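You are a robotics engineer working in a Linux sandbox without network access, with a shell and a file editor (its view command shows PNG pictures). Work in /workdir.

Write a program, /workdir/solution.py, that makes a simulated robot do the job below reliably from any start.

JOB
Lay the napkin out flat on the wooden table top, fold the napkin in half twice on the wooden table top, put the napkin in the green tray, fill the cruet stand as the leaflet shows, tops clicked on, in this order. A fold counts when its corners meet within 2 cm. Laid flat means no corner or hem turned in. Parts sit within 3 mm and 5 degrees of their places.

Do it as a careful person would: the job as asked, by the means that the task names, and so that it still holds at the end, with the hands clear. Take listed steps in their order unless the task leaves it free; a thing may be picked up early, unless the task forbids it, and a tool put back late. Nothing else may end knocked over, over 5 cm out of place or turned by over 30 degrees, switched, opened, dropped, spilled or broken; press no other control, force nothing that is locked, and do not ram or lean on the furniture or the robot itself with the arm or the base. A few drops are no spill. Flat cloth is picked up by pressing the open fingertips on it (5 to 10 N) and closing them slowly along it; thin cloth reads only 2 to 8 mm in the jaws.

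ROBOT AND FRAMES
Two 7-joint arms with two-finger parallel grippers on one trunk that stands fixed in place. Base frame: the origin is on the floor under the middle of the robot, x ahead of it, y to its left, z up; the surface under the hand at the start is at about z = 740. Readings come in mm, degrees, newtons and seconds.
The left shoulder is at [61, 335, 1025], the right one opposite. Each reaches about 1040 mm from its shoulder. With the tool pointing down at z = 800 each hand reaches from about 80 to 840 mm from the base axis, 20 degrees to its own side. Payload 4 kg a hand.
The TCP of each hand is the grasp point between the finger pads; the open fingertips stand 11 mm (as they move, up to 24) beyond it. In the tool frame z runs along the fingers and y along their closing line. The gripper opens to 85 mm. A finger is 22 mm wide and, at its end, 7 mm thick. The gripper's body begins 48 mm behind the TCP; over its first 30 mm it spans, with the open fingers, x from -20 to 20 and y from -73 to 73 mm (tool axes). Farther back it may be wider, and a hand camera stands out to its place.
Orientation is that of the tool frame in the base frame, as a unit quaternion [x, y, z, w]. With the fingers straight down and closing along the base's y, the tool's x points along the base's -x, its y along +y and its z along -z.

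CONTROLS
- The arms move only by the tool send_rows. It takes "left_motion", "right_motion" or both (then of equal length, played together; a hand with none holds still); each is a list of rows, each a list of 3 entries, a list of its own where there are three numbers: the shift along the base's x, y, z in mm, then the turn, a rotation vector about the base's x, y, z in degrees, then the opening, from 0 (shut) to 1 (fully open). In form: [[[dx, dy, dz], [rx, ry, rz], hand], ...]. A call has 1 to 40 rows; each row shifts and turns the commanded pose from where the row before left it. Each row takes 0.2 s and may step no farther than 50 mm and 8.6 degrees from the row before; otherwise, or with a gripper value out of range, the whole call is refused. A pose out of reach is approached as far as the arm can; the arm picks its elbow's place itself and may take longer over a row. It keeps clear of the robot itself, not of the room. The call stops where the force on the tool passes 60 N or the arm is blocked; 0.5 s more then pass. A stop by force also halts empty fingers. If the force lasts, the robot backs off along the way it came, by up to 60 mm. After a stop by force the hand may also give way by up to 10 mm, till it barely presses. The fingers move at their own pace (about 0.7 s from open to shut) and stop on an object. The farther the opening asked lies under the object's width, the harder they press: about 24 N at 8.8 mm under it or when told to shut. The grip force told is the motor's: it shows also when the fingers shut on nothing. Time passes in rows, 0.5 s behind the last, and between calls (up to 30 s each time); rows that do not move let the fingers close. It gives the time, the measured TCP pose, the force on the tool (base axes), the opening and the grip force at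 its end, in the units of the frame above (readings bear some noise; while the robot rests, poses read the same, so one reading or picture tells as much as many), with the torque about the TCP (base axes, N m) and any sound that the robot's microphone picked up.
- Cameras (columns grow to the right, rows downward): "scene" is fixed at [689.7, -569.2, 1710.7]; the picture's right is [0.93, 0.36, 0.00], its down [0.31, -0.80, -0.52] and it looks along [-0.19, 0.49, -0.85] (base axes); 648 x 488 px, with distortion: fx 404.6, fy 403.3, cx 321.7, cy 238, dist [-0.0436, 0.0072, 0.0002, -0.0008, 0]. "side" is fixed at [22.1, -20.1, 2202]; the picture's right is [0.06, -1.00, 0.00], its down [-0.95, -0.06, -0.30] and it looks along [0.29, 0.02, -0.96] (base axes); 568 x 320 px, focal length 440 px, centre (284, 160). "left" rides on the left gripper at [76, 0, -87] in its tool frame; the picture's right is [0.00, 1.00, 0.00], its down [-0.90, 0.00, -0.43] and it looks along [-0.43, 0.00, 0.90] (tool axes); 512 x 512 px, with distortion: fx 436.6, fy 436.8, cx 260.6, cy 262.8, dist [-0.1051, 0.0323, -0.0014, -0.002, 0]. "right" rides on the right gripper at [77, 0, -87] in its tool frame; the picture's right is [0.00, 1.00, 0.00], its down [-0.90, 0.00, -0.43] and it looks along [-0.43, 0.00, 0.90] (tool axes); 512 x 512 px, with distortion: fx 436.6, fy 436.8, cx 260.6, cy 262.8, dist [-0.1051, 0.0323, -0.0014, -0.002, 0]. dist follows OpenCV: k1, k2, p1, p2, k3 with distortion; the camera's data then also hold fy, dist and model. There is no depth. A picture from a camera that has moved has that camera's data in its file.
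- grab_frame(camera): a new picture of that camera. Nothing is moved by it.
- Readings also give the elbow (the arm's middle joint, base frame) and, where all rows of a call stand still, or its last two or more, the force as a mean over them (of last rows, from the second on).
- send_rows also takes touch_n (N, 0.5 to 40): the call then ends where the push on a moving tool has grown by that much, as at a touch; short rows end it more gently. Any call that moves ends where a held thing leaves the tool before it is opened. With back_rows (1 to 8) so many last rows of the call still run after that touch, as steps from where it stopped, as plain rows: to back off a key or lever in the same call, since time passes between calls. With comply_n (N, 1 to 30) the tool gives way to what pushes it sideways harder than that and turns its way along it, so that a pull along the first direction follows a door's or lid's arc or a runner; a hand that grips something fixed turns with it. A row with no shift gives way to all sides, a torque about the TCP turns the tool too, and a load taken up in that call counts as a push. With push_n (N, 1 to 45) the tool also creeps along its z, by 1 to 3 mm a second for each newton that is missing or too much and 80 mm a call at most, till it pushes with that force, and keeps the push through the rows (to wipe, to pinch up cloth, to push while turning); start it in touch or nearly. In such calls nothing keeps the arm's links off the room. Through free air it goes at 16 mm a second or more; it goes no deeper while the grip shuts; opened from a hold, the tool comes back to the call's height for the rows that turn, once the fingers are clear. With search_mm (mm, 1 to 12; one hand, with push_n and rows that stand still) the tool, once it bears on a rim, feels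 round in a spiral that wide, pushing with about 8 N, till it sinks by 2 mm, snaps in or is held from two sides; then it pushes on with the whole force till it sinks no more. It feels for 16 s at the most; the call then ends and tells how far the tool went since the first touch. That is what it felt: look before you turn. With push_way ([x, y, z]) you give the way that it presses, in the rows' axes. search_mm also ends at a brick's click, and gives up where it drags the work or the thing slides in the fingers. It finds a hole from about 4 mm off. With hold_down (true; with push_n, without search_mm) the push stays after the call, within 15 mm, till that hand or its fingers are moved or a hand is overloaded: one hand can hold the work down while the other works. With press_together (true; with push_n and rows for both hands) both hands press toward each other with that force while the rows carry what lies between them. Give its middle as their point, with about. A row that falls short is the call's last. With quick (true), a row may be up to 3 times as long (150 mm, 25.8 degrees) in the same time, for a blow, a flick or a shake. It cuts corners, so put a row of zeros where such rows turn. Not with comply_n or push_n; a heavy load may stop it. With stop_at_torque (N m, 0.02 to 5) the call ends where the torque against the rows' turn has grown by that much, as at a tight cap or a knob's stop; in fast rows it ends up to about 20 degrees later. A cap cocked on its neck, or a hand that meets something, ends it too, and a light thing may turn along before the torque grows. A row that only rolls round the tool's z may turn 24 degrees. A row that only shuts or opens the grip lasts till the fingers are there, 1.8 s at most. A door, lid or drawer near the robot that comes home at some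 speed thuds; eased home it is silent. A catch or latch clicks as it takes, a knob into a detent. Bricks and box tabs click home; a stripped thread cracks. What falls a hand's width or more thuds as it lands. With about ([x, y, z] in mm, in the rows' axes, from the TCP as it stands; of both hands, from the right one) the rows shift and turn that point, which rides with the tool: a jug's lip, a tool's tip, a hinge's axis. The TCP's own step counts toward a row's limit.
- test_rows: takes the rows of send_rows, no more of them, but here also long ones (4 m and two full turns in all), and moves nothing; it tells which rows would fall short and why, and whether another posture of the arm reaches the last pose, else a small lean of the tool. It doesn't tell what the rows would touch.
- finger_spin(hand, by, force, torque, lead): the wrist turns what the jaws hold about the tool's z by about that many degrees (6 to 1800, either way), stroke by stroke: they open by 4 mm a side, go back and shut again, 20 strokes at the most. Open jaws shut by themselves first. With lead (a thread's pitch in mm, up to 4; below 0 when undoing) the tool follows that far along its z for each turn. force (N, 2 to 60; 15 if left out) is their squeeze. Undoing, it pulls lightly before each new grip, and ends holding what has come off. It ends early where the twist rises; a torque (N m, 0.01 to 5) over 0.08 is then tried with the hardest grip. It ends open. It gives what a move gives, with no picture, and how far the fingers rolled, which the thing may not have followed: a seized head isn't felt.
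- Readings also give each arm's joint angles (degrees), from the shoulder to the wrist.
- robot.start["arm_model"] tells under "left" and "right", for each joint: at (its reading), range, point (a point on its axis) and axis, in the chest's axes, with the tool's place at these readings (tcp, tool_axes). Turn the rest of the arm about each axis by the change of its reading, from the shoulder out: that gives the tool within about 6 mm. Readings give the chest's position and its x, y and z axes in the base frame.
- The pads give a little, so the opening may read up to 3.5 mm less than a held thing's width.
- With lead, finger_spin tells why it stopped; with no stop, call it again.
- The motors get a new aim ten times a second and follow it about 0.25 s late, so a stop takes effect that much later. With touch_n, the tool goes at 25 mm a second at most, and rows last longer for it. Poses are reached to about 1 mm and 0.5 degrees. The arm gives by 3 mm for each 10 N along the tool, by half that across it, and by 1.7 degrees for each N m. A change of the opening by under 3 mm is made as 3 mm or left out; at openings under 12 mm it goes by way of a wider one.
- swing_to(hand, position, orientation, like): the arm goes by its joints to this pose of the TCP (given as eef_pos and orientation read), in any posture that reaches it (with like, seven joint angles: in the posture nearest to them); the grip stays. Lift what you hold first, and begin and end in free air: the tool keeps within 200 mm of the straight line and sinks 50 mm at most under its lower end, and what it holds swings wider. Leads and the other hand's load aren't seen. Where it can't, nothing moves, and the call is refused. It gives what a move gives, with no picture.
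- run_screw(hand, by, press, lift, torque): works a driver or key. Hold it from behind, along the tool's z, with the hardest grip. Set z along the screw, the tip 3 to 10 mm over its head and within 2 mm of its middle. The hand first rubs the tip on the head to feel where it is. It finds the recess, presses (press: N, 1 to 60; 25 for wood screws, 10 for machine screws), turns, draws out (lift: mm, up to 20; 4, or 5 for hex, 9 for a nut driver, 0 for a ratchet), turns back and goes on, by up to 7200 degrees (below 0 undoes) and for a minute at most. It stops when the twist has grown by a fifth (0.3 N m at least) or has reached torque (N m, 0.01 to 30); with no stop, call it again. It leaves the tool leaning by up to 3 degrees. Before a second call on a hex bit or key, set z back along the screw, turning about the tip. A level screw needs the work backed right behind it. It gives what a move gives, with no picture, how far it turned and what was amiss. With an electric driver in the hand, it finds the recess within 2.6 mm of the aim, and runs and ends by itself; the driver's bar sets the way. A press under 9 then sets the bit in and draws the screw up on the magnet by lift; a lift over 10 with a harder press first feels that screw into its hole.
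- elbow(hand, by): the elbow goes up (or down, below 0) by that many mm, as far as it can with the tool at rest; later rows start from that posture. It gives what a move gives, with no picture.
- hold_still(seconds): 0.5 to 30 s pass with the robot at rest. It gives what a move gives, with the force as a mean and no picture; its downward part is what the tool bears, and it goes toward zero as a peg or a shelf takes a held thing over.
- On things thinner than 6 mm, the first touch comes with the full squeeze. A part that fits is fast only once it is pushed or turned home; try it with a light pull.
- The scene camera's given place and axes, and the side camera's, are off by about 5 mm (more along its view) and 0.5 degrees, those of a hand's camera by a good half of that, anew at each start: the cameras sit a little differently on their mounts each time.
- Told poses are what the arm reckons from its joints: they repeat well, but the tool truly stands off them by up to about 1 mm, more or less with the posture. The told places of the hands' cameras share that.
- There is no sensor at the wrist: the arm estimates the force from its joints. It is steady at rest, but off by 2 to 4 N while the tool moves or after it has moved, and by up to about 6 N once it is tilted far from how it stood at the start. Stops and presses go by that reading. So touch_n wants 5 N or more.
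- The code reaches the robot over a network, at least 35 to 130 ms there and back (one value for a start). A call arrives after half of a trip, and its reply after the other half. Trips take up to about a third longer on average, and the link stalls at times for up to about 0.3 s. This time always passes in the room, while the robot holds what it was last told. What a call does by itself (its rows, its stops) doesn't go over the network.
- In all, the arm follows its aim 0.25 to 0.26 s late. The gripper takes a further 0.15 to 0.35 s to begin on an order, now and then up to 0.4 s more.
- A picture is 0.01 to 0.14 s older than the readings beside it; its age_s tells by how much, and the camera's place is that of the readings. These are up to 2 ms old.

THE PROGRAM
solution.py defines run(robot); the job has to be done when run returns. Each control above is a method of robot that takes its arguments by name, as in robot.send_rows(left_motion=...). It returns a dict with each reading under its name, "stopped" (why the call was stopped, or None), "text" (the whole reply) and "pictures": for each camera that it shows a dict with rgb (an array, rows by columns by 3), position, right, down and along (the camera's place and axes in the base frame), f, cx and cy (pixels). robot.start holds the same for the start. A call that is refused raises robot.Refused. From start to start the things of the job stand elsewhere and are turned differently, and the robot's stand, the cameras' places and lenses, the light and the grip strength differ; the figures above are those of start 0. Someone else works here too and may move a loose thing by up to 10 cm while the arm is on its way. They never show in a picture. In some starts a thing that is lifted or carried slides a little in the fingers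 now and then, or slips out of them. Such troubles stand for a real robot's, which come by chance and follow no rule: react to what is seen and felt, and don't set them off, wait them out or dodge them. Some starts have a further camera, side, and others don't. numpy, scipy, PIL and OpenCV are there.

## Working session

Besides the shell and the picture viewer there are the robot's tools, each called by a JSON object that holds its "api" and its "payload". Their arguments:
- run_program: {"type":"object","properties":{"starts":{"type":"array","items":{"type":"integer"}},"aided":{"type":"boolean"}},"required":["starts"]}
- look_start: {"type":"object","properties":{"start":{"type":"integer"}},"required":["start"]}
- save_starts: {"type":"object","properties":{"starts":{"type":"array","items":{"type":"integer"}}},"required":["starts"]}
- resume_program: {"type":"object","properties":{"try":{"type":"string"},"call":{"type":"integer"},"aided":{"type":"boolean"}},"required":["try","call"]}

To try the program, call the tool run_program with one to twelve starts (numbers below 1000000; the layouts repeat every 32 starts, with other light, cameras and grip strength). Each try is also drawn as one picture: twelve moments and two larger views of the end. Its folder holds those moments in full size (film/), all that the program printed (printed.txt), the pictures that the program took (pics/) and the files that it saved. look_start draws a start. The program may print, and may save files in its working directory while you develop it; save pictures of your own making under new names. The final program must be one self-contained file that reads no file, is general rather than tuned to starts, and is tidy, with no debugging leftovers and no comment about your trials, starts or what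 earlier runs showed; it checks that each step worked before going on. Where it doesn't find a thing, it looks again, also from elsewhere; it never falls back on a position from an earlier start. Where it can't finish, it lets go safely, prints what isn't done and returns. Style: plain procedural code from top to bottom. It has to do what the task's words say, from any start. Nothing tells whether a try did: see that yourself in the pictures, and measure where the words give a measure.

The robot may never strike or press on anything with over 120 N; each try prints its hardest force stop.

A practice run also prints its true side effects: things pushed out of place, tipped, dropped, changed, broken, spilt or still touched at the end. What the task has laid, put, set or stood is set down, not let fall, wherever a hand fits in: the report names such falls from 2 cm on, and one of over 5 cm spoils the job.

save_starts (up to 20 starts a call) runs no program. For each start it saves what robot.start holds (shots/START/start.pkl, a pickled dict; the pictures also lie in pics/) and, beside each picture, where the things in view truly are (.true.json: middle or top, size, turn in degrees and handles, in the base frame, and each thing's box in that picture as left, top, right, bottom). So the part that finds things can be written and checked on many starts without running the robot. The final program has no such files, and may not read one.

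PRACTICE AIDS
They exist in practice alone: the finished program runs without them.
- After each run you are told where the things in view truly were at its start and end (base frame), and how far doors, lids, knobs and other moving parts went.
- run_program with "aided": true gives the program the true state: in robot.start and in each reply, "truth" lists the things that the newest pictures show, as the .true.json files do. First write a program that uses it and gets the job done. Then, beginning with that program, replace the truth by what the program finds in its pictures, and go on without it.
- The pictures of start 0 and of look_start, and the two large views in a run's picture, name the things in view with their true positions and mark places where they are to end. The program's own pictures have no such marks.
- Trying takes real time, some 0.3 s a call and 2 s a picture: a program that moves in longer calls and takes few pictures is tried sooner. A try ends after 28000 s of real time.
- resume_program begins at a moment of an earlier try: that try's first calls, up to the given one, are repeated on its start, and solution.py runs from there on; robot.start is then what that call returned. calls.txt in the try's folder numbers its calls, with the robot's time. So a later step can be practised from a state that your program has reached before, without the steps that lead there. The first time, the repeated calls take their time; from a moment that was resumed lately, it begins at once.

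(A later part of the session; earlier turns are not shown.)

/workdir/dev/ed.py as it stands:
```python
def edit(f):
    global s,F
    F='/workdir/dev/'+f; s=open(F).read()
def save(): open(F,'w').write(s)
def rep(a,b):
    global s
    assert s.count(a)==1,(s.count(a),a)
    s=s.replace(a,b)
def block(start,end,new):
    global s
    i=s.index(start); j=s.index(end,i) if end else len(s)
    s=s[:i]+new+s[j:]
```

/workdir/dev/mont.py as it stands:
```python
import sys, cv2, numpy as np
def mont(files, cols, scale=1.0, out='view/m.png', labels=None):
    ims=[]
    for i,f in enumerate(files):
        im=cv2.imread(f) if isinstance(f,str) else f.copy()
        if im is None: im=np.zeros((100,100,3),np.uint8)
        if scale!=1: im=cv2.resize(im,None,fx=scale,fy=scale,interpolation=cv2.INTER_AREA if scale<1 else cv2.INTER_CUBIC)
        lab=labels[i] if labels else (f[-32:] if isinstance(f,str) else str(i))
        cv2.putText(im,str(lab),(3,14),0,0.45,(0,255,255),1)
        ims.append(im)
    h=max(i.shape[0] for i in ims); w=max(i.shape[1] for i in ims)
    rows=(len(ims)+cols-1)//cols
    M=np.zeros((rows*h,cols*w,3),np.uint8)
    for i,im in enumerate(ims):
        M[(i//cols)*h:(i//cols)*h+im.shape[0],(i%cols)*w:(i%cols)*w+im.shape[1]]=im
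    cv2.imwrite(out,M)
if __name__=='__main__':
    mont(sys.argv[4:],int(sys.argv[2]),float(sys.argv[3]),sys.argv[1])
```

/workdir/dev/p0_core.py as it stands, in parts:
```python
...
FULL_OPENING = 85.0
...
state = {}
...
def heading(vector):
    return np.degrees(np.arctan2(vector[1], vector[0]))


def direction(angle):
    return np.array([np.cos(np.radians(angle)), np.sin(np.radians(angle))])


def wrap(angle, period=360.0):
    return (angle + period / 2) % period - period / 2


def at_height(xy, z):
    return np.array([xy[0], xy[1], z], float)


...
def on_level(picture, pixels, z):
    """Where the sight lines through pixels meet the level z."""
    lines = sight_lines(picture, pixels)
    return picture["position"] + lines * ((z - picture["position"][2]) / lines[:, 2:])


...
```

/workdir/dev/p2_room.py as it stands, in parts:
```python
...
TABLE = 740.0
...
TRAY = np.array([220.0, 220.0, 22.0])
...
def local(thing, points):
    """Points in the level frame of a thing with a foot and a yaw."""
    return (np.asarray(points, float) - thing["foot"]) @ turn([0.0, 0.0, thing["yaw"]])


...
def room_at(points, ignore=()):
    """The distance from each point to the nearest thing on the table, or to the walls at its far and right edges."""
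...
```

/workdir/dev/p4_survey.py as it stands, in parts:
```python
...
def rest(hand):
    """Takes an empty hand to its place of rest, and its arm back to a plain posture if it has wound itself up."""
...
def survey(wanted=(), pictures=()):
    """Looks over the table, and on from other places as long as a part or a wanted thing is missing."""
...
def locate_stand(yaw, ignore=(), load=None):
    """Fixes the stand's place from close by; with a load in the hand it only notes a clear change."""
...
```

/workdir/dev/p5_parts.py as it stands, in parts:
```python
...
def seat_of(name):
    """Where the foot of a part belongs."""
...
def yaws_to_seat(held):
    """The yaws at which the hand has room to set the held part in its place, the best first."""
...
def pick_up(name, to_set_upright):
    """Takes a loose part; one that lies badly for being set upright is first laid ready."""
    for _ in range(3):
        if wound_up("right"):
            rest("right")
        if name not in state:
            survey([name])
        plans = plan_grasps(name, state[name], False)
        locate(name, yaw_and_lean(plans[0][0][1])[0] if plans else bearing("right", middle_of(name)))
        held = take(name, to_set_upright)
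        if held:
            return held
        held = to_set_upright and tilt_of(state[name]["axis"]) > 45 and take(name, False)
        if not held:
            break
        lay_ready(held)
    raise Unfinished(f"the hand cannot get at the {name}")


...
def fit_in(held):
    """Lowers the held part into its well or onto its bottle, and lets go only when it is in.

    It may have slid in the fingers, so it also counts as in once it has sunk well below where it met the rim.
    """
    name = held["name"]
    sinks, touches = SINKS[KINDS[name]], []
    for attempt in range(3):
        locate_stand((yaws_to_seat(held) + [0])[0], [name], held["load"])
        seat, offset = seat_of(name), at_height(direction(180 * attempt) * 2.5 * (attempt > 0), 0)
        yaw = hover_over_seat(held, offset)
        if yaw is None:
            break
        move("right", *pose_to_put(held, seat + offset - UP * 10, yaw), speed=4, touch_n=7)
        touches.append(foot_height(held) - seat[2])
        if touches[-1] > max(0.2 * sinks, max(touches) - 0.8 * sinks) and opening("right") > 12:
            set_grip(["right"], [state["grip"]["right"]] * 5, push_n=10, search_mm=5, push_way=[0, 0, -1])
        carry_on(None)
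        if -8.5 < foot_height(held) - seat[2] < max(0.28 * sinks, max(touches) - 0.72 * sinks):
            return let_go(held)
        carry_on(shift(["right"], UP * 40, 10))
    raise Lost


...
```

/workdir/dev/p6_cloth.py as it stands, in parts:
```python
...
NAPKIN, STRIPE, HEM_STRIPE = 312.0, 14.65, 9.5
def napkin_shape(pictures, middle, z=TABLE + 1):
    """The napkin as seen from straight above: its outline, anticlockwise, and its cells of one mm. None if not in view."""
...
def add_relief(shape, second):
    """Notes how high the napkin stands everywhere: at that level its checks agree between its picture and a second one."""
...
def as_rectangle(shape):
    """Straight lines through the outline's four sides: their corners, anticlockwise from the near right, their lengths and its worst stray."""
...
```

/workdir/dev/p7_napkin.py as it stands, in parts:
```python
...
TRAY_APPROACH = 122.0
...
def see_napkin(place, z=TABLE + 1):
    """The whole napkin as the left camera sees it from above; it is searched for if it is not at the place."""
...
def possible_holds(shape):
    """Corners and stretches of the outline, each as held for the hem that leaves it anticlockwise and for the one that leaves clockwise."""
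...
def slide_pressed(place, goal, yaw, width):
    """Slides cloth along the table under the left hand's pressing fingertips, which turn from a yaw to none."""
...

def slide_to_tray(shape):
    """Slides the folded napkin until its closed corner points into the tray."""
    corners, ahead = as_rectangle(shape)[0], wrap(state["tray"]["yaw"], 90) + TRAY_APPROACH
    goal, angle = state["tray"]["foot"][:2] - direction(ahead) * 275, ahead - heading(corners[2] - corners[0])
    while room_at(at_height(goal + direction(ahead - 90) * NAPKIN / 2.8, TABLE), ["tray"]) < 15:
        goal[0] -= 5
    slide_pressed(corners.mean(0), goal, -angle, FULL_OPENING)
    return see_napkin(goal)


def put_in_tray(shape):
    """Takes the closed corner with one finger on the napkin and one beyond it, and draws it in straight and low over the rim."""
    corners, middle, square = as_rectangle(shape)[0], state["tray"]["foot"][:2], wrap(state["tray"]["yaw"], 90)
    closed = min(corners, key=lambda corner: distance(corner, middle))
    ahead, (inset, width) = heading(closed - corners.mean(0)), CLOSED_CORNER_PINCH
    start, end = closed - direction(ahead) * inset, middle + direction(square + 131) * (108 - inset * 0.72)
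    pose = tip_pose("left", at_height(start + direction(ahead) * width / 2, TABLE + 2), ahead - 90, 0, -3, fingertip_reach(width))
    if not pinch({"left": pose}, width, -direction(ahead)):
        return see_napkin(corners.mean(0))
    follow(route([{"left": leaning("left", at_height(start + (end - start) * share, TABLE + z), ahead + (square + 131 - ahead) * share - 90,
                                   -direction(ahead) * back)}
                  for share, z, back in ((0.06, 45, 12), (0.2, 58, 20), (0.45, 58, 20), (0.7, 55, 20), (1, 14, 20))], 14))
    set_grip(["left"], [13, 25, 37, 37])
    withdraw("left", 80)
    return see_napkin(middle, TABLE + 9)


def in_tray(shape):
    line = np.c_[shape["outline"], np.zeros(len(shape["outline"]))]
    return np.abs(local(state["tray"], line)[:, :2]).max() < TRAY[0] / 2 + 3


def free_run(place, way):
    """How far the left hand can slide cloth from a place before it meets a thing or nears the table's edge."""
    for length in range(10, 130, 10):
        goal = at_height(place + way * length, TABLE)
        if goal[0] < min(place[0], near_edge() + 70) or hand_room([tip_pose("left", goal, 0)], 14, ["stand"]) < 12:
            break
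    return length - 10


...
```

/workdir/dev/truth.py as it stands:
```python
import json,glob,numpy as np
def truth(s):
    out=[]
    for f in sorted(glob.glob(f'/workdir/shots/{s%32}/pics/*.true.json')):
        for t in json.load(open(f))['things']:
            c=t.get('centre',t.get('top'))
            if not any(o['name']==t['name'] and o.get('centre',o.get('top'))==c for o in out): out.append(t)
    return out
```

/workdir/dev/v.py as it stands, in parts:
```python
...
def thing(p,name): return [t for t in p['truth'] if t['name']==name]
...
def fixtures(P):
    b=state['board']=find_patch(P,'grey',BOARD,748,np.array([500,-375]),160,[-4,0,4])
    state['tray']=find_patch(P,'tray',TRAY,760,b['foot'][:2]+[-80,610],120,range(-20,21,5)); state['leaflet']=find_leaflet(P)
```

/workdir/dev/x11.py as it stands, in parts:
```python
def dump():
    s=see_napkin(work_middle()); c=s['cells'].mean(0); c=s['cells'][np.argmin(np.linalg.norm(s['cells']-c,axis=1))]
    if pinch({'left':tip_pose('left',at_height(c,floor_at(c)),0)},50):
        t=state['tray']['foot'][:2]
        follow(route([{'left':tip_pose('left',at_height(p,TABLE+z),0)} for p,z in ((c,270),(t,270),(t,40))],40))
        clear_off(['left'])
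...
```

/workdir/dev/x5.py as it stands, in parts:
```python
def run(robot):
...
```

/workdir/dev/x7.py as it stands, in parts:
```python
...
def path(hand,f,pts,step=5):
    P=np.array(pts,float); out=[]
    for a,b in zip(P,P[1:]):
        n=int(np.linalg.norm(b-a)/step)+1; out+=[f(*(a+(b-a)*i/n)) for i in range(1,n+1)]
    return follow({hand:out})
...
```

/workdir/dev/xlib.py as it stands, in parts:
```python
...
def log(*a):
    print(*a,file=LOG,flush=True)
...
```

```bash
cd /workdir && cat dev/p2_room.py; grep -n "def find_stand" -A48 dev/p3_find.py; grep -n "def search_stand" -A25 dev/p3_find.py; grep -n "def part_match" -A30 dev/p3_find.py
```

```text
# ---------------------------------------------------------------- keeping clear

TABLE = 740.0
TABLE_SIZE, TABLE_MIDDLE = np.array([800.0, 1280.0]), np.array([160.0, 140.0])
BOARD = np.array([340.0, 230.0, 8.0])
STAND = np.array([132.0, 132.0, 26.0])
TRAY = np.array([220.0, 220.0, 22.0])
LEAFLET_WIDTH, LEAFLET_HEIGHT, LEAFLET_DEPTH, LEAFLET_LEAN = 420.0, 265.0, 193.0, 34.0
WELL_SPACING, WELL_RADIUS, WELL_DEPTH = 68.0, 23.25, 21.0
OUT_OF_REACH = "out of reach"

# Each kind of part as cylinders (radius, from, to) along its axis, and where the fingertips take it.
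SHAPES = {"cruet": [(22.5, 0, 72), (16.0, 72, 84), (9.3, 84, 108)], "shaker": [(22.5, 0, 72)],
          "pourer": [(13.0, 0, 16), (4.5, 16, 26), (2.4, 26, 40)], "top": [(22.5, 0, 16)]}
MIDDLE = {"cruet": 44.0, "shaker": 36.0, "pourer": 7.0, "top": 16.0}
KINDS = {"oil cruet": "cruet", "vinegar cruet": "cruet", "cheese shaker": "shaker", "chili shaker": "shaker",
         "first pourer": "pourer", "second pourer": "pourer", "first top": "top", "second top": "top"}


def radius_of(name):
    return SHAPES[KINDS[name]][0][0]


def height_of(name):
    return SHAPES[KINDS[name]][-1][2]


def middle_of(name):
    return state[name]["foot"] + state[name]["axis"] * MIDDLE[KINDS[name]]


def local(thing, points):
    """Points in the level frame of a thing with a foot and a yaw."""
    return (np.asarray(points, float) - thing["foot"]) @ turn([0.0, 0.0, thing["yaw"]])


def box_distance(offsets, half_sizes):
    excess = np.abs(offsets) - half_sizes
    return np.linalg.norm(np.maximum(excess, 0), axis=-1) + np.minimum(excess.max(-1), 0)


def board_distance(xy):
    """How far points lie outside the serving board; below zero on it."""
    points = np.concatenate([xy, np.zeros_like(xy[..., :1])], -1)
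    return box_distance(local(state["board"], points)[..., :2], BOARD[:2] / 2)


def floor_at(xy):
    return TABLE + BOARD[2] * (board_distance(np.asarray(xy, float)[..., :2]) < 0)


def room_at(points, ignore=()):
    """The distance from each point to the nearest thing on the table, or to the walls at its far and right edges."""
    leaflet = local(state["leaflet"], points)
    face = leaflet @ [-np.cos(np.radians(LEAFLET_LEAN)), 0.0, np.sin(np.radians(LEAFLET_LEAN))]
    block = box_distance(leaflet - [LEAFLET_DEPTH / 2, 0, 0], [LEAFLET_DEPTH / 2, LEAFLET_WIDTH / 2, LEAFLET_HEIGHT])
    from_middle = (points[..., :2] - state["board"]["foot"][:2] - TABLE_MIDDLE) * [1, -1]
    room = np.minimum(np.maximum(face, block), (TABLE_SIZE / 2 - from_middle).min(-1))
    for name, size in (("tray", TRAY), ("stand", STAND)):
        if name in state and name not in ignore:
            room = np.minimum(room, box_distance(local(state[name], points), size * [0.5, 0.5, 1.0]))
    for name, kind in KINDS.items():
        if name in state and name not in ignore:
            offsets = points - state[name]["foot"]
            along = offsets @ state[name]["axis"]
            across = np.linalg.norm(offsets - along[..., None] * state[name]["axis"], axis=-1)
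            for radius, low, high in SHAPES[kind]:
                inside = np.stack([across, along - (low + high) / 2], -1)
                room = np.minimum(room, box_distance(inside, [radius, (high - low) / 2]))
    return room


def hand_balls(width):
    """Balls (x, y, z, radius) in the tool frame that cover the hand at an opening."""
    tip, half = fingertip_reach(width), width / 2
    finger = [(6, 3.5, 5, 5), (6, 3.5, 17, 5), (6, 5, 29, 6), (7, 12, 45, 11), (7, 18, 62, 13)]
    balls = [(a * x, b * (half + y), tip - back, radius) for x, y, back, radius in finger for a in (1, -1) for b in (1, -1)]
    balls += [(0, y, -68, 21) for y in (-40, 0, 40)]
    balls += [(0, 0, z, 45) for z in (-115, -150, -190, -230, -270, -310)]
    return np.array(balls + [(80, 0, -100, 32), (45, 0, -195, 45)], float)


def hand_room(poses, width, ignore=(), load=None):
    """The least room that the hand, and balls that it carries, have at any of the poses."""
    balls = hand_balls(width) if load is None else np.vstack([hand_balls(width), load])
    points = np.array([point + balls[:, :3] @ axes.T for point, axes in poses])
    over_table = np.where(balls[:, 3] > 25, points[..., 2] - TABLE - BOARD[2], np.inf)
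    return float((np.minimum(room_at(points, ignore), over_table) - balls[:, 3]).min())


def floor_room(point, axes, width):
    """How far the hand stays above the table and the board."""
    balls = hand_balls(width)
    centres = point + balls[:, :3] @ axes.T
    floor = TABLE + BOARD[2] * (board_distance(centres[:, :2]) < balls[:, 3] + 1)
    return float((centres[:, 2] - balls[:, 3] - floor).min())


def way_to(hand, point, axes, ignore=(), load=None):
    """Stops that lead up, across and down to a pose, no higher than it takes to clear everything."""
    start, start_axes = position(hand), orientation(hand)
    farther, nearer = (start, point) if start[0] > point[0] else (point, start)
    ways = []
    for level in np.arange(min(start[2], point[2]), 1150.0, 15.0):
        first = eased(hand, at_height(start, max(level, start[2])), start_axes)
        last = eased(hand, at_height(point, max(level, point[2])), axes)
        corner = eased(hand, np.array([nearer[0], farther[1], max(first[0][2], last[0][2])]), axes if farther is point else start_axes)
        for stops in ([last], [corner, last]):
            crossing = route([{hand: pose} for pose in stops], 25.0, {hand: first})[hand]
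            room = hand_room([first] + crossing, state["grip"][hand], ignore, load)
            if not all(wrist_in_range(hand, *pose, slack=10) for pose in crossing):
                room = min(room, 10) - 5
            ways.append((room, ([first] if level > start[2] else []) + stops + ([(point, axes)] if level > point[2] else [])))
            if room > 14:
                return ways[-1][1]
    return max(ways, key=lambda way: way[0])[1]


def travel(hand, point, axes, speed=45.0, ignore=(), load=None):
    """Takes a hand to a pose over the things in its way. Returns why it is not there, or None."""
    raise_elbow(hand)
    paths = route([{hand: pose} for pose in way_to(hand, point, axes, ignore, load)], speed)
    if not in_reach(paths):
        return OUT_OF_REACH
    return follow(paths) or (None if stands_at(hand, point, axes) else OUT_OF_REACH)


def withdraw(hand, height, speed=20.0):
    """Lifts an empty hand."""
    goal = eased(hand, position(hand) + UP * height, orientation(hand))
    if move(hand, *goal, speed=speed):
        move(hand, *goal, speed=speed)


def outside_work_area(xy):
    """How far points lie to the right of the strip between the board and the tray, where the napkin is folded."""
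    return BOARD[1] / 2 - local(state["board"], np.c_[xy, np.zeros(len(xy))])[:, 1]


def free_spots(near, radius, ignore=(), clear_of_work=None):
    """Level places with room for a thing and for the hand that takes it again, the nearest to a point first."""
    board = state["board"]["foot"]
    grid = np.stack(np.meshgrid(board[0] + np.arange(-200, 300, 8.0), board[1] + np.arange(-460, 460, 8.0)), -1).reshape(-1, 2)
    table = box_distance(grid - board[:2] - TABLE_MIDDLE, TABLE_SIZE / 2) < -radius - 25
    reach = np.linalg.norm(grid - SHOULDER["right"][:2], axis=1)
    level = (board_distance(grid) > radius + 4) | (board_distance(grid) < -min(radius, 50) - 4)
    grid = grid[level & table & (reach > 280 + radius) & (reach < 630 - radius)]
    if clear_of_work is not None:
        grid = grid[outside_work_area(grid) > clear_of_work]
    points = np.c_[grid, floor_at(grid)]
    crowding = np.maximum(max(radius + 25, 68) - room_at(points + 10 * UP, ignore), 0)
    return points[np.argsort(np.linalg.norm(grid - near[:2], axis=1) + crowding ** 2 / 3)]
219:def find_stand(pictures, guesses):
220-    wells = circles(np.mgrid[-1:2:2, -1:2:2].reshape(2, -1).T * WELL_SPACING / 2, WELL_RADIUS, STAND[2])
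221-    edges = [np.vstack(pair) for pair in zip(outline(STAND[0] / 2, STAND[1] / 2, STAND[2], 8), wells)]
222-    return find_flat(pictures, edges, guesses, [3, 3, 2], level=stand_level)
223-
224-
225-def search_stand(pictures):
226-    brown, places = plan_view(pictures, "stand", state["board"]["foot"], 450, TABLE + STAND[2], 6)
227-    checks = plan_view(pictures, "checks", state["board"]["foot"], 450, TABLE + STAND[2], 6)[0]
228-    share = ndimage.uniform_filter(brown * (checks < 0.2) * on_table(places), 18)
229-    peaks = (share == ndimage.maximum_filter(share, 15)) & (share > 0.5 * share.max())
230-    return max((find_stand(pictures, grid_about(place, 42, 7, range(0, 90, 9))) for place in places[peaks][:4]),
231-               key=lambda stand: stand["score"])
225:def search_stand(pictures):
226-    brown, places = plan_view(pictures, "stand", state["board"]["foot"], 450, TABLE + STAND[2], 6)
227-    checks = plan_view(pictures, "checks", state["board"]["foot"], 450, TABLE + STAND[2], 6)[0]
228-    share = ndimage.uniform_filter(brown * (checks < 0.2) * on_table(places), 18)
229-    peaks = (share == ndimage.maximum_filter(share, 15)) & (share > 0.5 * share.max())
230-    return max((find_stand(pictures, grid_about(place, 42, 7, range(0, 90, 9))) for place in places[peaks][:4]),
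231-               key=lambda stand: stand["score"])
61:def part_match(picture, name, feet, axes, sigma):
62-    """How well parts in the given poses match a picture, and how much of each the picture has in view."""
63-    looks = LOOKS[KINDS[name]]
64-    sideways = np.cross(axes, picture["position"] - feet)
65-    sideways /= np.linalg.norm(sideways, axis=1, keepdims=True) + 1e-9
66-    frames = np.stack([np.cross(sideways, axes), sideways, axes], 1)
67-
68-    from_below = ((picture["position"] - feet) * axes).sum(1) < 0
69-
70-    def placed(places):
71-        radius, angle = places[:, 0], np.radians(places[:, 2])
72-        front = radius * np.cos(angle) * np.where(from_below[:, None] & (places[:, 1] <= 0), -1, 1)
73-        return feet[:, None] + np.stack(np.broadcast_arrays(front, radius * np.sin(angle), places[:, 1]), -1) @ frames
74-
75-    rings, flanks = looks["rings"], np.vstack([looks["flanks"], looks["flanks"] * [1, 1, -1]])
76-    points = placed(np.vstack([rings, flanks]))
77-    tangents = placed(np.vstack([rings + [0, 0, 3], flanks + [0, 1, 0]])) - points
78-    match = edge_match(picture, points, tangents, sigma).mean(1)
79-    for key, weight in (("label", 0.6), ("grey", 0.15), ("hole", 1.5), ("black", 0.6)):
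80-        if key in looks:
81-            match += weight * contrast(picture, name if key == "label" else key, sigma / 2, *map(placed, looks[key]))
82-    return match, sample(picture["clear"], project(picture, points)).mean(1) ** 4
83-
84-
85-def over_views(matches):
86-    """One score from the matches in several pictures, each counted as far as it has the thing in view."""
87-    match, weight = np.array(matches).transpose(1, 0, 2)
88-    return (match * weight).sum(0) / (weight.sum(0) + 0.15)
89-
90-
91-def on_table(points):
```

```bash
cd /workdir && cat > /tmp/e1.py <<'EOF'
exec(open('/workdir/dev/ed.py').read())
edit('p7_napkin.py')
block('def slide_to_tray(shape):','def put_in_tray','''def slide_to_tray(shape):
    """Slides the folded napkin until its closed corner points into the tray, with room for a finger between them."""
    corners, ahead = as_rectangle(shape)[0], wrap(state["tray"]["yaw"], 90) + TRAY_APPROACH
    goal, angle = state["tray"]["foot"][:2] - direction(ahead) * 290, ahead - heading(corners[2] - corners[0])
    while room_at(at_height(goal + direction(ahead - 90) * NAPKIN / 2.8, TABLE), ["tray"]) < 15:
        goal[0] -= 5
    slide_pressed(corners.mean(0), goal, -angle, FULL_OPENING)
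    shape = see_napkin(goal)
    too_near = 30 - beyond_tray(shape).min()
    if too_near > 0:
        slide_pressed(goal, goal - direction(wrap(state["tray"]["yaw"], 90) + 90) * (too_near + 12), 0, FULL_OPENING)
        shape = see_napkin(goal)
    return shape


''')
block('def in_tray(shape):','def free_run','''def beyond_tray(shape):
    """How far the points of the napkin's outline lie outside the tray; below zero inside it."""
    line = np.c_[shape["outline"], np.zeros(len(shape["outline"]))]
    return np.abs(local(state["tray"], line)[:, :2]).max(1) - TRAY[0] / 2


def in_tray(shape):
    return beyond_tray(shape).max() < 3


''')
save()
edit('p5_parts.py')
rep('''    for attempt in range(3):
        locate_stand((yaws_to_seat(held) + [0])[0], [name], held["load"])
        seat, offset = seat_of(name), at_height(direction(180 * attempt) * 2.5 * (attempt > 0), 0)
''','''    for count in range(4):
        locate_stand((yaws_to_seat(held) + [0])[0], [name], held["load"])
        seat, offset = seat_of(name), at_height(direction(120 * count) * 3.2 * (count > 0), 0)
''')
rep('''        rest("right")
    survey()


def persist''','''        rest("right")
    survey()
    if state["placed"]:
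        locate_stand(state["random"].uniform(-120, 120))


def persist''')
save()
EOF
python3 /tmp/e1.py; sed -n 294,322p dev/p7_napkin.py; ls runs 2>/dev/null | tail -3; ls -d */ ; python3 dev/t37.py 084 2>&1 | head -120
```

```text
def spread(plan):
    """Lifts the napkin by two places, draws it taut and lays it down again. False if the hands found no hold."""
    span, turns, way = plan["span"], plan["turns"], plan["way"]
    if not pinch(pair_at(plan["middle"], plan["z"], plan["angle"], span, turns), PINCH_WIDTH):
        return False
    (start, end), angle = laying_line(way), 90 + wrap(plan["angle"] - 90)
    level = {hand: np.array([plan["off"][hand] - 90, 0.0, 0.0]) for hand in HANDS}
    stops = [pair_at(plan["middle"], TABLE + 110, angle, span - 12, turns)]
    for share in (0.25, 0.5, 0.75, 1.0):
        blend = {hand: level[hand] + (1 - share) * (turns[hand] + np.array([plan["angle"] - angle, 0, 0]) - level[hand]) for hand in HANDS}
        stops.append(pair_at(plan["middle"] + (work_middle() - plan["middle"]) * share, TABLE + min(110 + 330 * share, 335),
                             angle + (90 - angle) * share, min(span - 12, span + (205 - span) * share), blend))
    follow(route(stops, 35))
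    wide = np.arange(3.0, (276 - distance(*map(fingertips, HANDS))) / 2, 3.0)
    if len(wide) and holding():
        follow({hand: [(position(hand) + [0, SIDE[hand] * step, 0], orientation(hand)) for step in wide] for hand in HANDS}, touch_n=6)
    span = distance(*map(fingertips, HANDS)) - 4
    cramped = max(180 - span, 0)
    level = {hand: level[hand] - [0, 0, SIDE[hand] * cramped / 10] for hand in HANDS}
    lay_down(start + [cramped * (way > 0), 0], end, TABLE + 30, 254, 90, span, level)
    comb_out(end, way, span, level, 185 < span < 255 and share_a_hem(*plan["holds"].values()))
    clear_off()
    return True


def comb_out(end, way, span, turns, by_corners):
    """Touches down moving inward and back, which brushes the tips that hang beside the fingers outward on the table.

    Then it takes up the slack. Corners are pressed down for that, and the opening fingers draw their pleats out.
084_start637
084_start638
084_start639
__pycache__/
dev/
pics/
runs/
shots/
start0/
view/
615 SP [015- .83 c1:74z1] DR DR DR [017- .9 c1:47z1] DR [019- .95 c1:17z1] DR [021- .96 ] SP [024- .96 ] DR DR [027- .99 ] FO
618 SP [014- .94 c2:17z1] DR DR [016- .98 ] FO
624 SP [017- .93 ] DR DR [019- .96 ] DR [021- .98 ] DR [023- .99 ] FO
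628 SP [012- .93 c3:19z1] DR DR [014- .98 ] FO
629 SP [012- .95 ] DR DR [014- .98 ] FO
631 SP [017- .91 c2:26z1] DR DR DR [019- .99 ] DR [021- .99 ] FO
633 SP [013- .9 c1:17z1 c2:25z1 c3:16z1] DR DR [015- .95 c3:25z1] DR [017- .98 ] FO
634 SP SP [016- .87 c3:61z1] DR DR [019- .89 c3:59z1] SP [021- .87 c1:21z10 c2:16z7 c3:83z1] SP SP [025- .81 c0:23z2 c1:77z15 c2:24z11 c3:19z12] DR [027- .9 c1:50z14 c2:18z13 c3:18z12] SP [029- .88 c0:19z1 c1:60z9 c3:21z12] DR DR [031- .95 c1:17z10 c3:39z12] DR [033- .96 c1:16z10 c3:38z12]
636 SP [012- .81 c1:60z1] SP [014- .96 c3:17z1] DR [016- .98 ] DR [018- .99 ] FO
637 SP SP SP SP SP SP SP SP SP SP
638 SP SP [014- .91 c0:18z1 c2:18z1 c3:51z1] DR DR [016- .97 c3:35z1] SP [018- .88 c1:22z1 c2:44z0 c3:28z1] DR DR [020- .9 c0:21z2 c3:42z1] DR [022- .95 c3:42z1] DR [024- .98 c3:29z1] SP [026- .9 c2:23z1 c3:41z1] DR DR [028- .98 c3:28z1] FO
639 SP [013- .92 ] DR DR [015- .98 ] DR [017- .98 ] FO
```

```bash
cd /workdir && ls runs | tail -14; ls runs/084_start634 runs/084_start634/pics | head -70; head -30 runs/084_start634/calls.txt | cut -c1-200; sed -n 322,350p dev/p7_napkin.py
```

```text
083_start595
083_start598
084_start615
084_start618
084_start624
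084_start628
084_start629
084_start631
084_start633
084_start634
084_start636
084_start637
084_start638
084_start639
runs/084_start634:
calls.txt
film
film.png
h011.png
h013.png
h016.png
h019.png
h021.png
h023.png
h025.png
h027.png
h029.png
h031.png
h033.png
joints.txt
log.txt
n008.png
n011.png
n013.png
n016.png
n019.png
n021.png
n023.png
n025.png
n027.png
n029.png
n031.png
n033.png
pics
printed.txt
solution.py
x001_first_look.json
x001_first_look.png
x002_first_look.json
x002_first_look.png
x003_survey.json
x003_survey.png
x004_survey.json
x004_survey.png
x005_locate-oil-cruet.json
x005_locate-oil-cruet.png
x006_locate-cheese-shaker.json
x006_locate-cheese-shaker.png
x007_see_napkin.json
x007_see_napkin.png
x008_see_napkin.json
x008_see_napkin.png
x009_locate_stand-26.json
x009_locate_stand-26.png
x010_locate_stand--64.json
x010_locate_stand--64.png
x011_see_napkin.json
x011_see_napkin.png
x012_.json
x012_.png
x013_see_napkin.json
x013_see_napkin.png
x014_.json
x014_.png
x015_see_napkin.json
x015_see_napkin.png
x016_see_napkin.json
x016_see_napkin.png
x017_.json
x017_.png
x018_see_napkin.json
x018_see_napkin.png
x019_see_napkin.json
x019_see_napkin.png
1 4.9 s send_rows
2 6.4 s send_rows
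3 6.5 s grab_frame
4 6.6 s grab_frame
5 7.0 s test_rows
6 9.5 s send_rows
7 9.6 s test_rows
8 11.2 s send_rows
9 11.3 s grab_frame
10 11.4 s test_rows
11 13.8 s send_rows
12 13.8 s grab_frame
13 19.4 s test_rows
14 22.3 s send_rows
15 22.4 s grab_frame
16 22.7 s test_rows
17 23.9 s send_rows
18 23.9 s test_rows
19 25.3 s send_rows
20 26.5 s send_rows
21 28.2 s send_rows
22 29.4 s send_rows
23 29.5 s test_rows
24 33.1 s send_rows
25 35.4 s send_rows
26 36.4 s send_rows
27 37.6 s send_rows
28 37.9 s test_rows
29 40.6 s send_rows
30 40.6 s grab_frame
    Then it takes up the slack. Corners are pressed down for that, and the opening fingers draw their pleats out.
    """
    stops = [(2, 24, 10), (10, 7, 36), (10, 7, 36), (10, 3, 38) if by_corners else (0, 7, 0)]
    follow(route([pair_at(end - [way * back, 0], TABLE + z, 90, span - narrower, turns) for back, z, narrower in stops], 7))
    if by_corners:
        set_grip(HANDS, [0] * 4, push_n=6)
        follow({hand: [(position(hand) + [0, SIDE[hand] * step, 0], orientation(hand)) for step in (6, 12, 18)] for hand in HANDS}, push_n=5)
        slide_fingers({hand: np.array([0.0, SIDE[hand]]) for hand in HANDS}, [13, 23, 33, 33, 33], 5)


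def both_ways(stages, span, yaws, width, roll=0.0):
    """The better of the two ways to share out the ends of a line: its cost, stages and turns."""
    plans = []
    for flip in (0, 180):
        turned = [(middle, z, angle + flip) for middle, z, angle in stages]
        crossed = max(abs(wrap(turned[0][2] - 90)) - 95, 0)
        if crossed < 45:
            cost, turns = plan_pair(turned, span, dict.fromkeys(HANDS, yaws), width, roll * (1 - flip / 90))
            plans.append((cost + crossed / 8, turned, turns))
    return min(plans, key=lambda plan: plan[0])


def draw_apart(first, second, width, by):
    """Presses the fingertips of both hands on two places of the cloth and draws them apart. False if they cannot get there."""
    middle, span = (first + second) / 2, distance(first, second)
    _, ((_, _, angle),), turns = both_ways([(middle, TABLE, heading(second - first))], span, (0, 180), width)
    over, on = (pair_at(middle, TABLE + up, angle, span - narrower, turns, fingertip_reach(width)) for up, narrower in ((20, 14), (4, 0)))
    if not come_over(over, width, 25):
        return False
```

```bash
cd /workdir && python3 dev/mont.py view/a.png 4 0.55 runs/084_start634/n0{11,13,16,19,21,23,25,27,29,31,33}.png; python3 dev/mont.py view/b.png 4 0.55 $(ls runs/084_start637/n0*.png | tail -12); python3 -c "
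from PIL import Image
print(Image.open('view/a.png').size, Image.open('view/b.png').size)"
```

```text
(880, 660) (880, 660)
```

View /workdir/view/a.png

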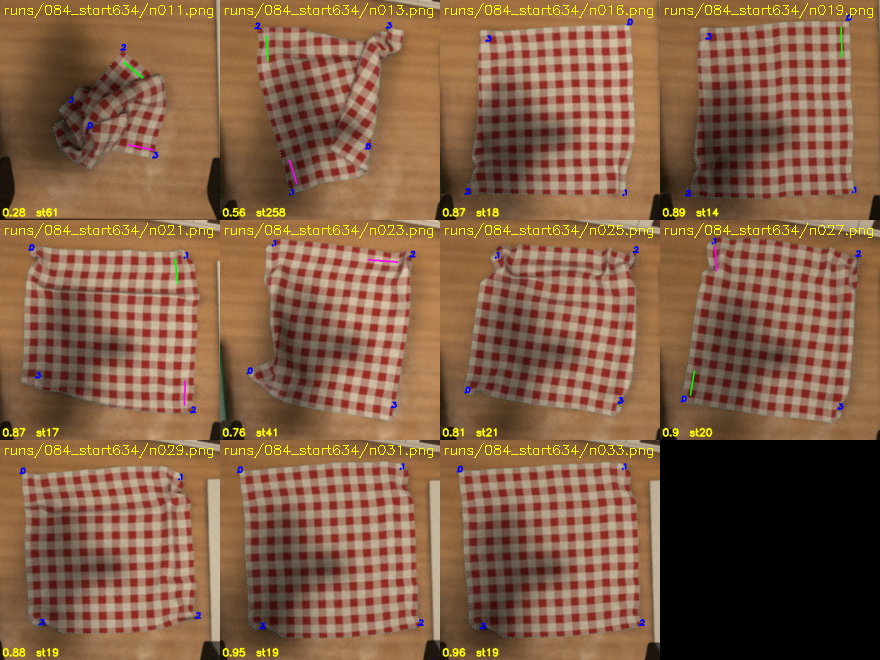

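View /workdir/view/b.png

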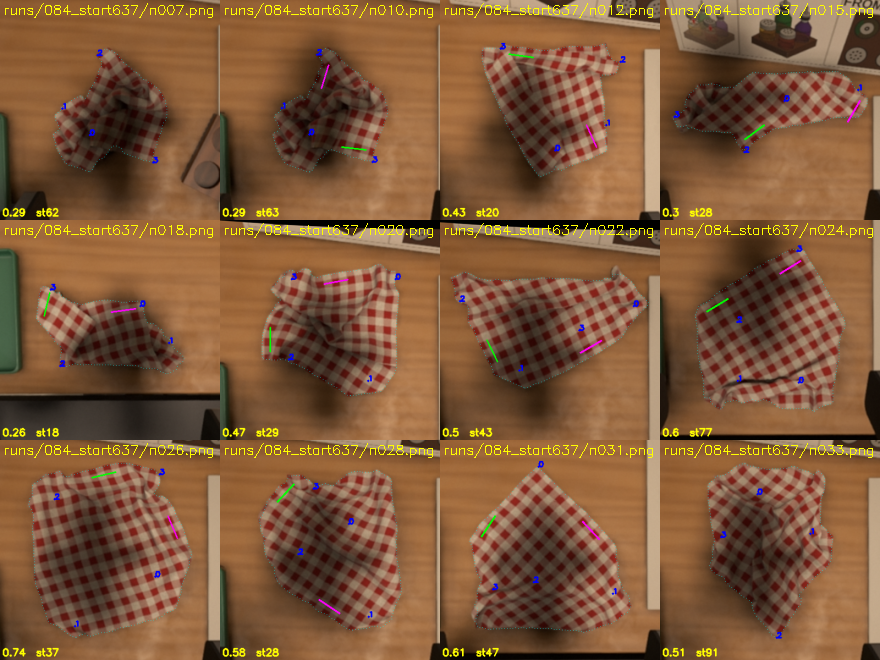

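```bash
cd /workdir && cat dev/t46.py dev/v.py; grep -n "def napkin_traces" -A70 dev/xlib.py; nproc
```

```text
import re,glob,json,numpy as np,sys
rows=[]
for run in sorted(sum((glob.glob(f'/workdir/runs/{r}_*') for r in sys.argv[1:]),[])):
    L=[l for l in open(run+'/log.txt') if not l[0].isdigit()]; last=None; cur=None; k=0
    for l in L:
        m=re.search(r'SEE n(\d+).png ([\d.]+)',l)
        if m:
            f=glob.glob(f'{run}/x{m[1]}_*.json')[0]; T=[t for t in json.load(open(f))['truth'] if t['name']=='napkin']
            if cur and 'jaw' in cur: cur['after']=float(m[2]); rows.append(cur)
            cur=None; last=(m[1],float(m[2]),np.array(T[0]['own_corners']))
        m=re.search(r'holds (\w\w) span (\d+) way (-?\d) angle (-?\d+) final (\w+) worth (.*)',l)
        if m: k+=1; cur=dict(run=run[-12:],n=last[0],before=last[1],C=last[2],kind=m[1],span=int(m[2]),way=int(m[3]),ang=int(m[4]),final=m[5],k=k,w=[float(x) for x in re.findall(r'\d\.\d+',m[6])])
        if cur and "'touch_n': 12" in l and 'P' not in cur:
            cur['P']=[np.array(x.split(),float) for x in re.findall(r'[lr]\[([^\]]*)\]',l)]
        m=re.search(r'laid .* span (\d+) l o([\d.]+) err \d+ r o([\d.]+)',l)
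        if m and cur: cur['jaw']=(float(m[2]),float(m[3])); cur['wide']=int(m[1])
for r in rows:
    D=[np.linalg.norm(r['C'][:,:2]-p[:2],axis=1) for p in r['P']]; ids=[int(np.argmin(np.abs(d-40))) if np.abs(d-40).min()<16 else None for d in D]
    r['true']='adj' if None not in ids and (ids[0]-ids[1])%2 else 'diag' if None not in ids else 'one' if ids!=[None,None] else 'none'
for t in ('adj','one','diag','none'):
    print('==',t)
    for r in sorted([r for r in rows if r['true']==t and r['before']<0.8],key=lambda r:r['after']): print(f"{r['run'][:3]}_{r['run'][-3:]} n{r['n']} k{r['k']} {r['before']:.2f}->{r['after']:.2f} {r['kind']} {r['final'][0]} sp{r['span']}/{r['wide']} way{r['way']} a{r['ang']} w{r['w']} j{r['jaw']}")
import glob,json,numpy as np,cv2,sys,time
src=''.join(open(f).read() for f in sorted(glob.glob('/workdir/dev/p[0-8]*.py')))
exec(src,globals())
RUNS=sorted({p.split('/')[-1] for p in glob.glob('/workdir/runs/020_*')},key=lambda r:int(r.split('start')[1]))
def raw(f):
    c=json.load(open(f[:-4]+'.json')); c['rgb']=cv2.imread(f)[:,:,::-1].copy(); return c
def pic(f,hand=None):
    c=raw(f); tr=c.pop('truth',None); hand=hand or c.get('hand') or ('left' if 'overL' in f or 'tray' in f else 'right')
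    p=prepared(c,hand,np.array(c['tcp']),np.array(c['axes']),c['opening']); p['truth']=tr or []; p['file']=f; return p
def files(run,tag=''): return sorted(glob.glob(f'/workdir/runs/{run}/x*{tag}*.png'))
def begin(run):
    state.clear(); state['cameras']={}
    return [pic(f) for f in files(run,'over')]
def thing(p,name): return [t for t in p['truth'] if t['name']==name]
def crop(p,centre,half=40,scale=4,marks=(),gain=1.0):
    u,v=project(p,centre); h=int(half); M=np.array([[scale,0,-(u-h)*scale],[0,scale,-(v-h)*scale]],float)
    im=cv2.warpAffine(np.clip(p['rgb'][:,:,::-1]*gain,0,255).astype(np.uint8),M,(2*h*scale,2*h*scale),flags=cv2.INTER_CUBIC)
    for pts,col in marks:
        for q in project(p,np.asarray(pts,float).reshape(-1,3)): cv2.circle(im,tuple(np.round(M@[*q,1]).astype(int).tolist()),1,col,-1)
    return im
from mont import mont
from truth import truth
np.set_printoptions(suppress=True,linewidth=170,precision=1)
def tr0(run,name): return [t for t in truth(int(run.split('start')[1])) if t['name']==name]
def fixtures(P):
    b=state['board']=find_patch(P,'grey',BOARD,748,np.array([500,-375]),160,[-4,0,4])
    state['tray']=find_patch(P,'tray',TRAY,760,b['foot'][:2]+[-80,610],120,range(-20,21,5)); state['leaflet']=find_leaflet(P)
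98:def napkin_traces():
99-    for n in('spread','draw_apart','fetch_napkin','fold_first','fold_second','put_in_tray','uncover_stand','slide_pressed'): trace(n)
100-    trace('see_napkin',a_see); trace('pinch_up',a_pinch); trace('possible_holds',a_corners); trace('add_relief',a_relief); trace('lay_down',a_lay); trace('corner_gap',a_meet); trace('in_tray',lambda r,s:r and log('  in tray'))
101-    trace('choose_holds',lambda r,*a:log('  holds',r and ''.join('C' if h['red'] else 'a' for h in r['holds'].values())+f" span {r['span']:.0f} way {r['way']} angle {r['angle']:.0f} final {share_a_hem(*r['holds'].values())} worth {[round(h['worth'],2) for h in r['holds'].values()]}"))
102-    trace('locate_tray',lambda r:log('  tray',state['tray']))
103-def a_meet(r,shape,red,loose):
104-    log('  MEET',f'est{r:.0f}',X['shape']['tag'],red,(np.array(X['shape']['truth'].get('own_corners',np.zeros((4,3))))-[0,0,740]).astype(int).tolist())
105-
106-def resumed(robot,board,tray,leaflet):
107-    r=robot.hold_still(seconds=0.5); robot.start.update({k:v for k,v in r.items() if k not in robot.start})
108-    robot.start.setdefault('arm_model',{'left':{'axis':[[0,0,-1]]*7,'tool_axes':[[0,0,-1]]*3},'right':{'axis':[[0,0,1]]*7,'tool_axes':[[0,0,-1]]*3}})
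109-    xinit(robot); napkin_traces(); state['reply']=r
110-    for k,v in (('board',board),('tray',tray),('leaflet',leaflet)): state[k]={'foot':np.array([v[0],v[1],740.]),'yaw':v[2]}
111-def peek(tag,cams=('scene',)):
112-    for c in cams: X['tag']=tag+'-'+c; state['robot'].grab_frame(camera=c)
113-    T=true_of('napkin')
114-    if T: C=np.array(T[0]['own_corners']); log('  PEEK',tag,X['file'][:4],(C-[0,0,740]).astype(int).tolist(),'top',T[0]['top_z'],[opening(h) for h in HANDS])
115-def before(name,f):
116-    g=globals()[name]; globals()[name]=lambda *a,**k:(f(),g(*a,**k))[1]
117-def after(name,f):
118-    g=globals()[name]; globals()[name]=lambda *a,**k:(g(*a,**k),f())[0]
2
```

```bash
cd /workdir && cat > dev/t47.py <<'EOF'
# caches the shapes of messy states, with what the next pass made of them
import sys,re,pickle; sys.path.insert(0,'/workdir/dev'); from v import *
from multiprocessing import Pool
def job(run):
    state.clear(); state.update(cameras={},placed=[])
    F=sorted(glob.glob(run+'/x*.png')); out=[]
    tr=truth(int(run.split('start')[1])); g=lambda n:[t for t in tr if n in t['name']][0]
    P=[pic(f) for f in F if 'first_look' in f]
    if not P: return []
    fixtures(P); fix={k:state[k] for k in('board','tray','leaflet')}
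    L=[l for l in open(run+'/log.txt') if not l[0].isdigit()]; cur=None; last=None; k=0
    for l in L:
        m=re.search(r'SEE n(\d+).png ([\d.]+)',l)
        if m:
            if cur and 'jaw' in cur: cur['after']=float(m[2]); cur['next']=m[1]; out.append(cur)
            cur=None; last=(m[1],float(m[2]))
        m=re.search(r'holds (\w\w) span (\d+) way (-?\d) angle (-?\d+) final (\w+) worth (.*)',l)
        if m: k+=1; cur=dict(run=run,n=last[0],before=last[1],kind=m[1],k=k,way=int(m[3]),fix=fix)
        if cur and "'touch_n': 12" in l and 'P' not in cur: cur['P']=[np.array(x.split(),float) for x in re.findall(r'[lr]\[([^\]]*)\]',l)]
        m=re.search(r'laid .* span (\d+) l o([\d.]+) err \d+ r o([\d.]+)',l)
        if m and cur: cur['jaw']=(float(m[2]),float(m[3]))
    res=[]
    for r in out:
        if r['before']>0.85: continue
        i=[j for j,f in enumerate(F) if f'/x{r["n"]}_' in f][0]
        p,q=pic(F[i],'left'),pic(F[i+1],'left'); C=np.array(thing(p,'napkin')[0]['own_corners'])
        s=napkin_shape([p],on_level(p,[p['cx'],p['cy']],TABLE)[0][:2]+[68,0]); s['picture']=p; add_relief(s,q)
        r['holds']=possible_holds(s); r['C']=C; s['picture']={k:v for k,v in p.items()}; r['shape']=s; res.append(r)
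    return res
if __name__=='__main__':
    runs=sorted(sum((glob.glob(f'/workdir/runs/{r}_*') for r in sys.argv[1:]),[]))
    R=sum(Pool(2).map(job,runs,1),[]); print(len(R)); pickle.dump(R,open('/tmp/messy.pkl','wb'))
EOF
time timeout 280 python3 dev/t47.py 081 083 084; ls -la /tmp/messy.pkl
```

```text
92
-rw-r--r-- 1 agent agent 1425900799 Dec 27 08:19 /tmp/messy.pkl
real	0m56.588s
user	1m38.060s
sys	0m5.521s
```

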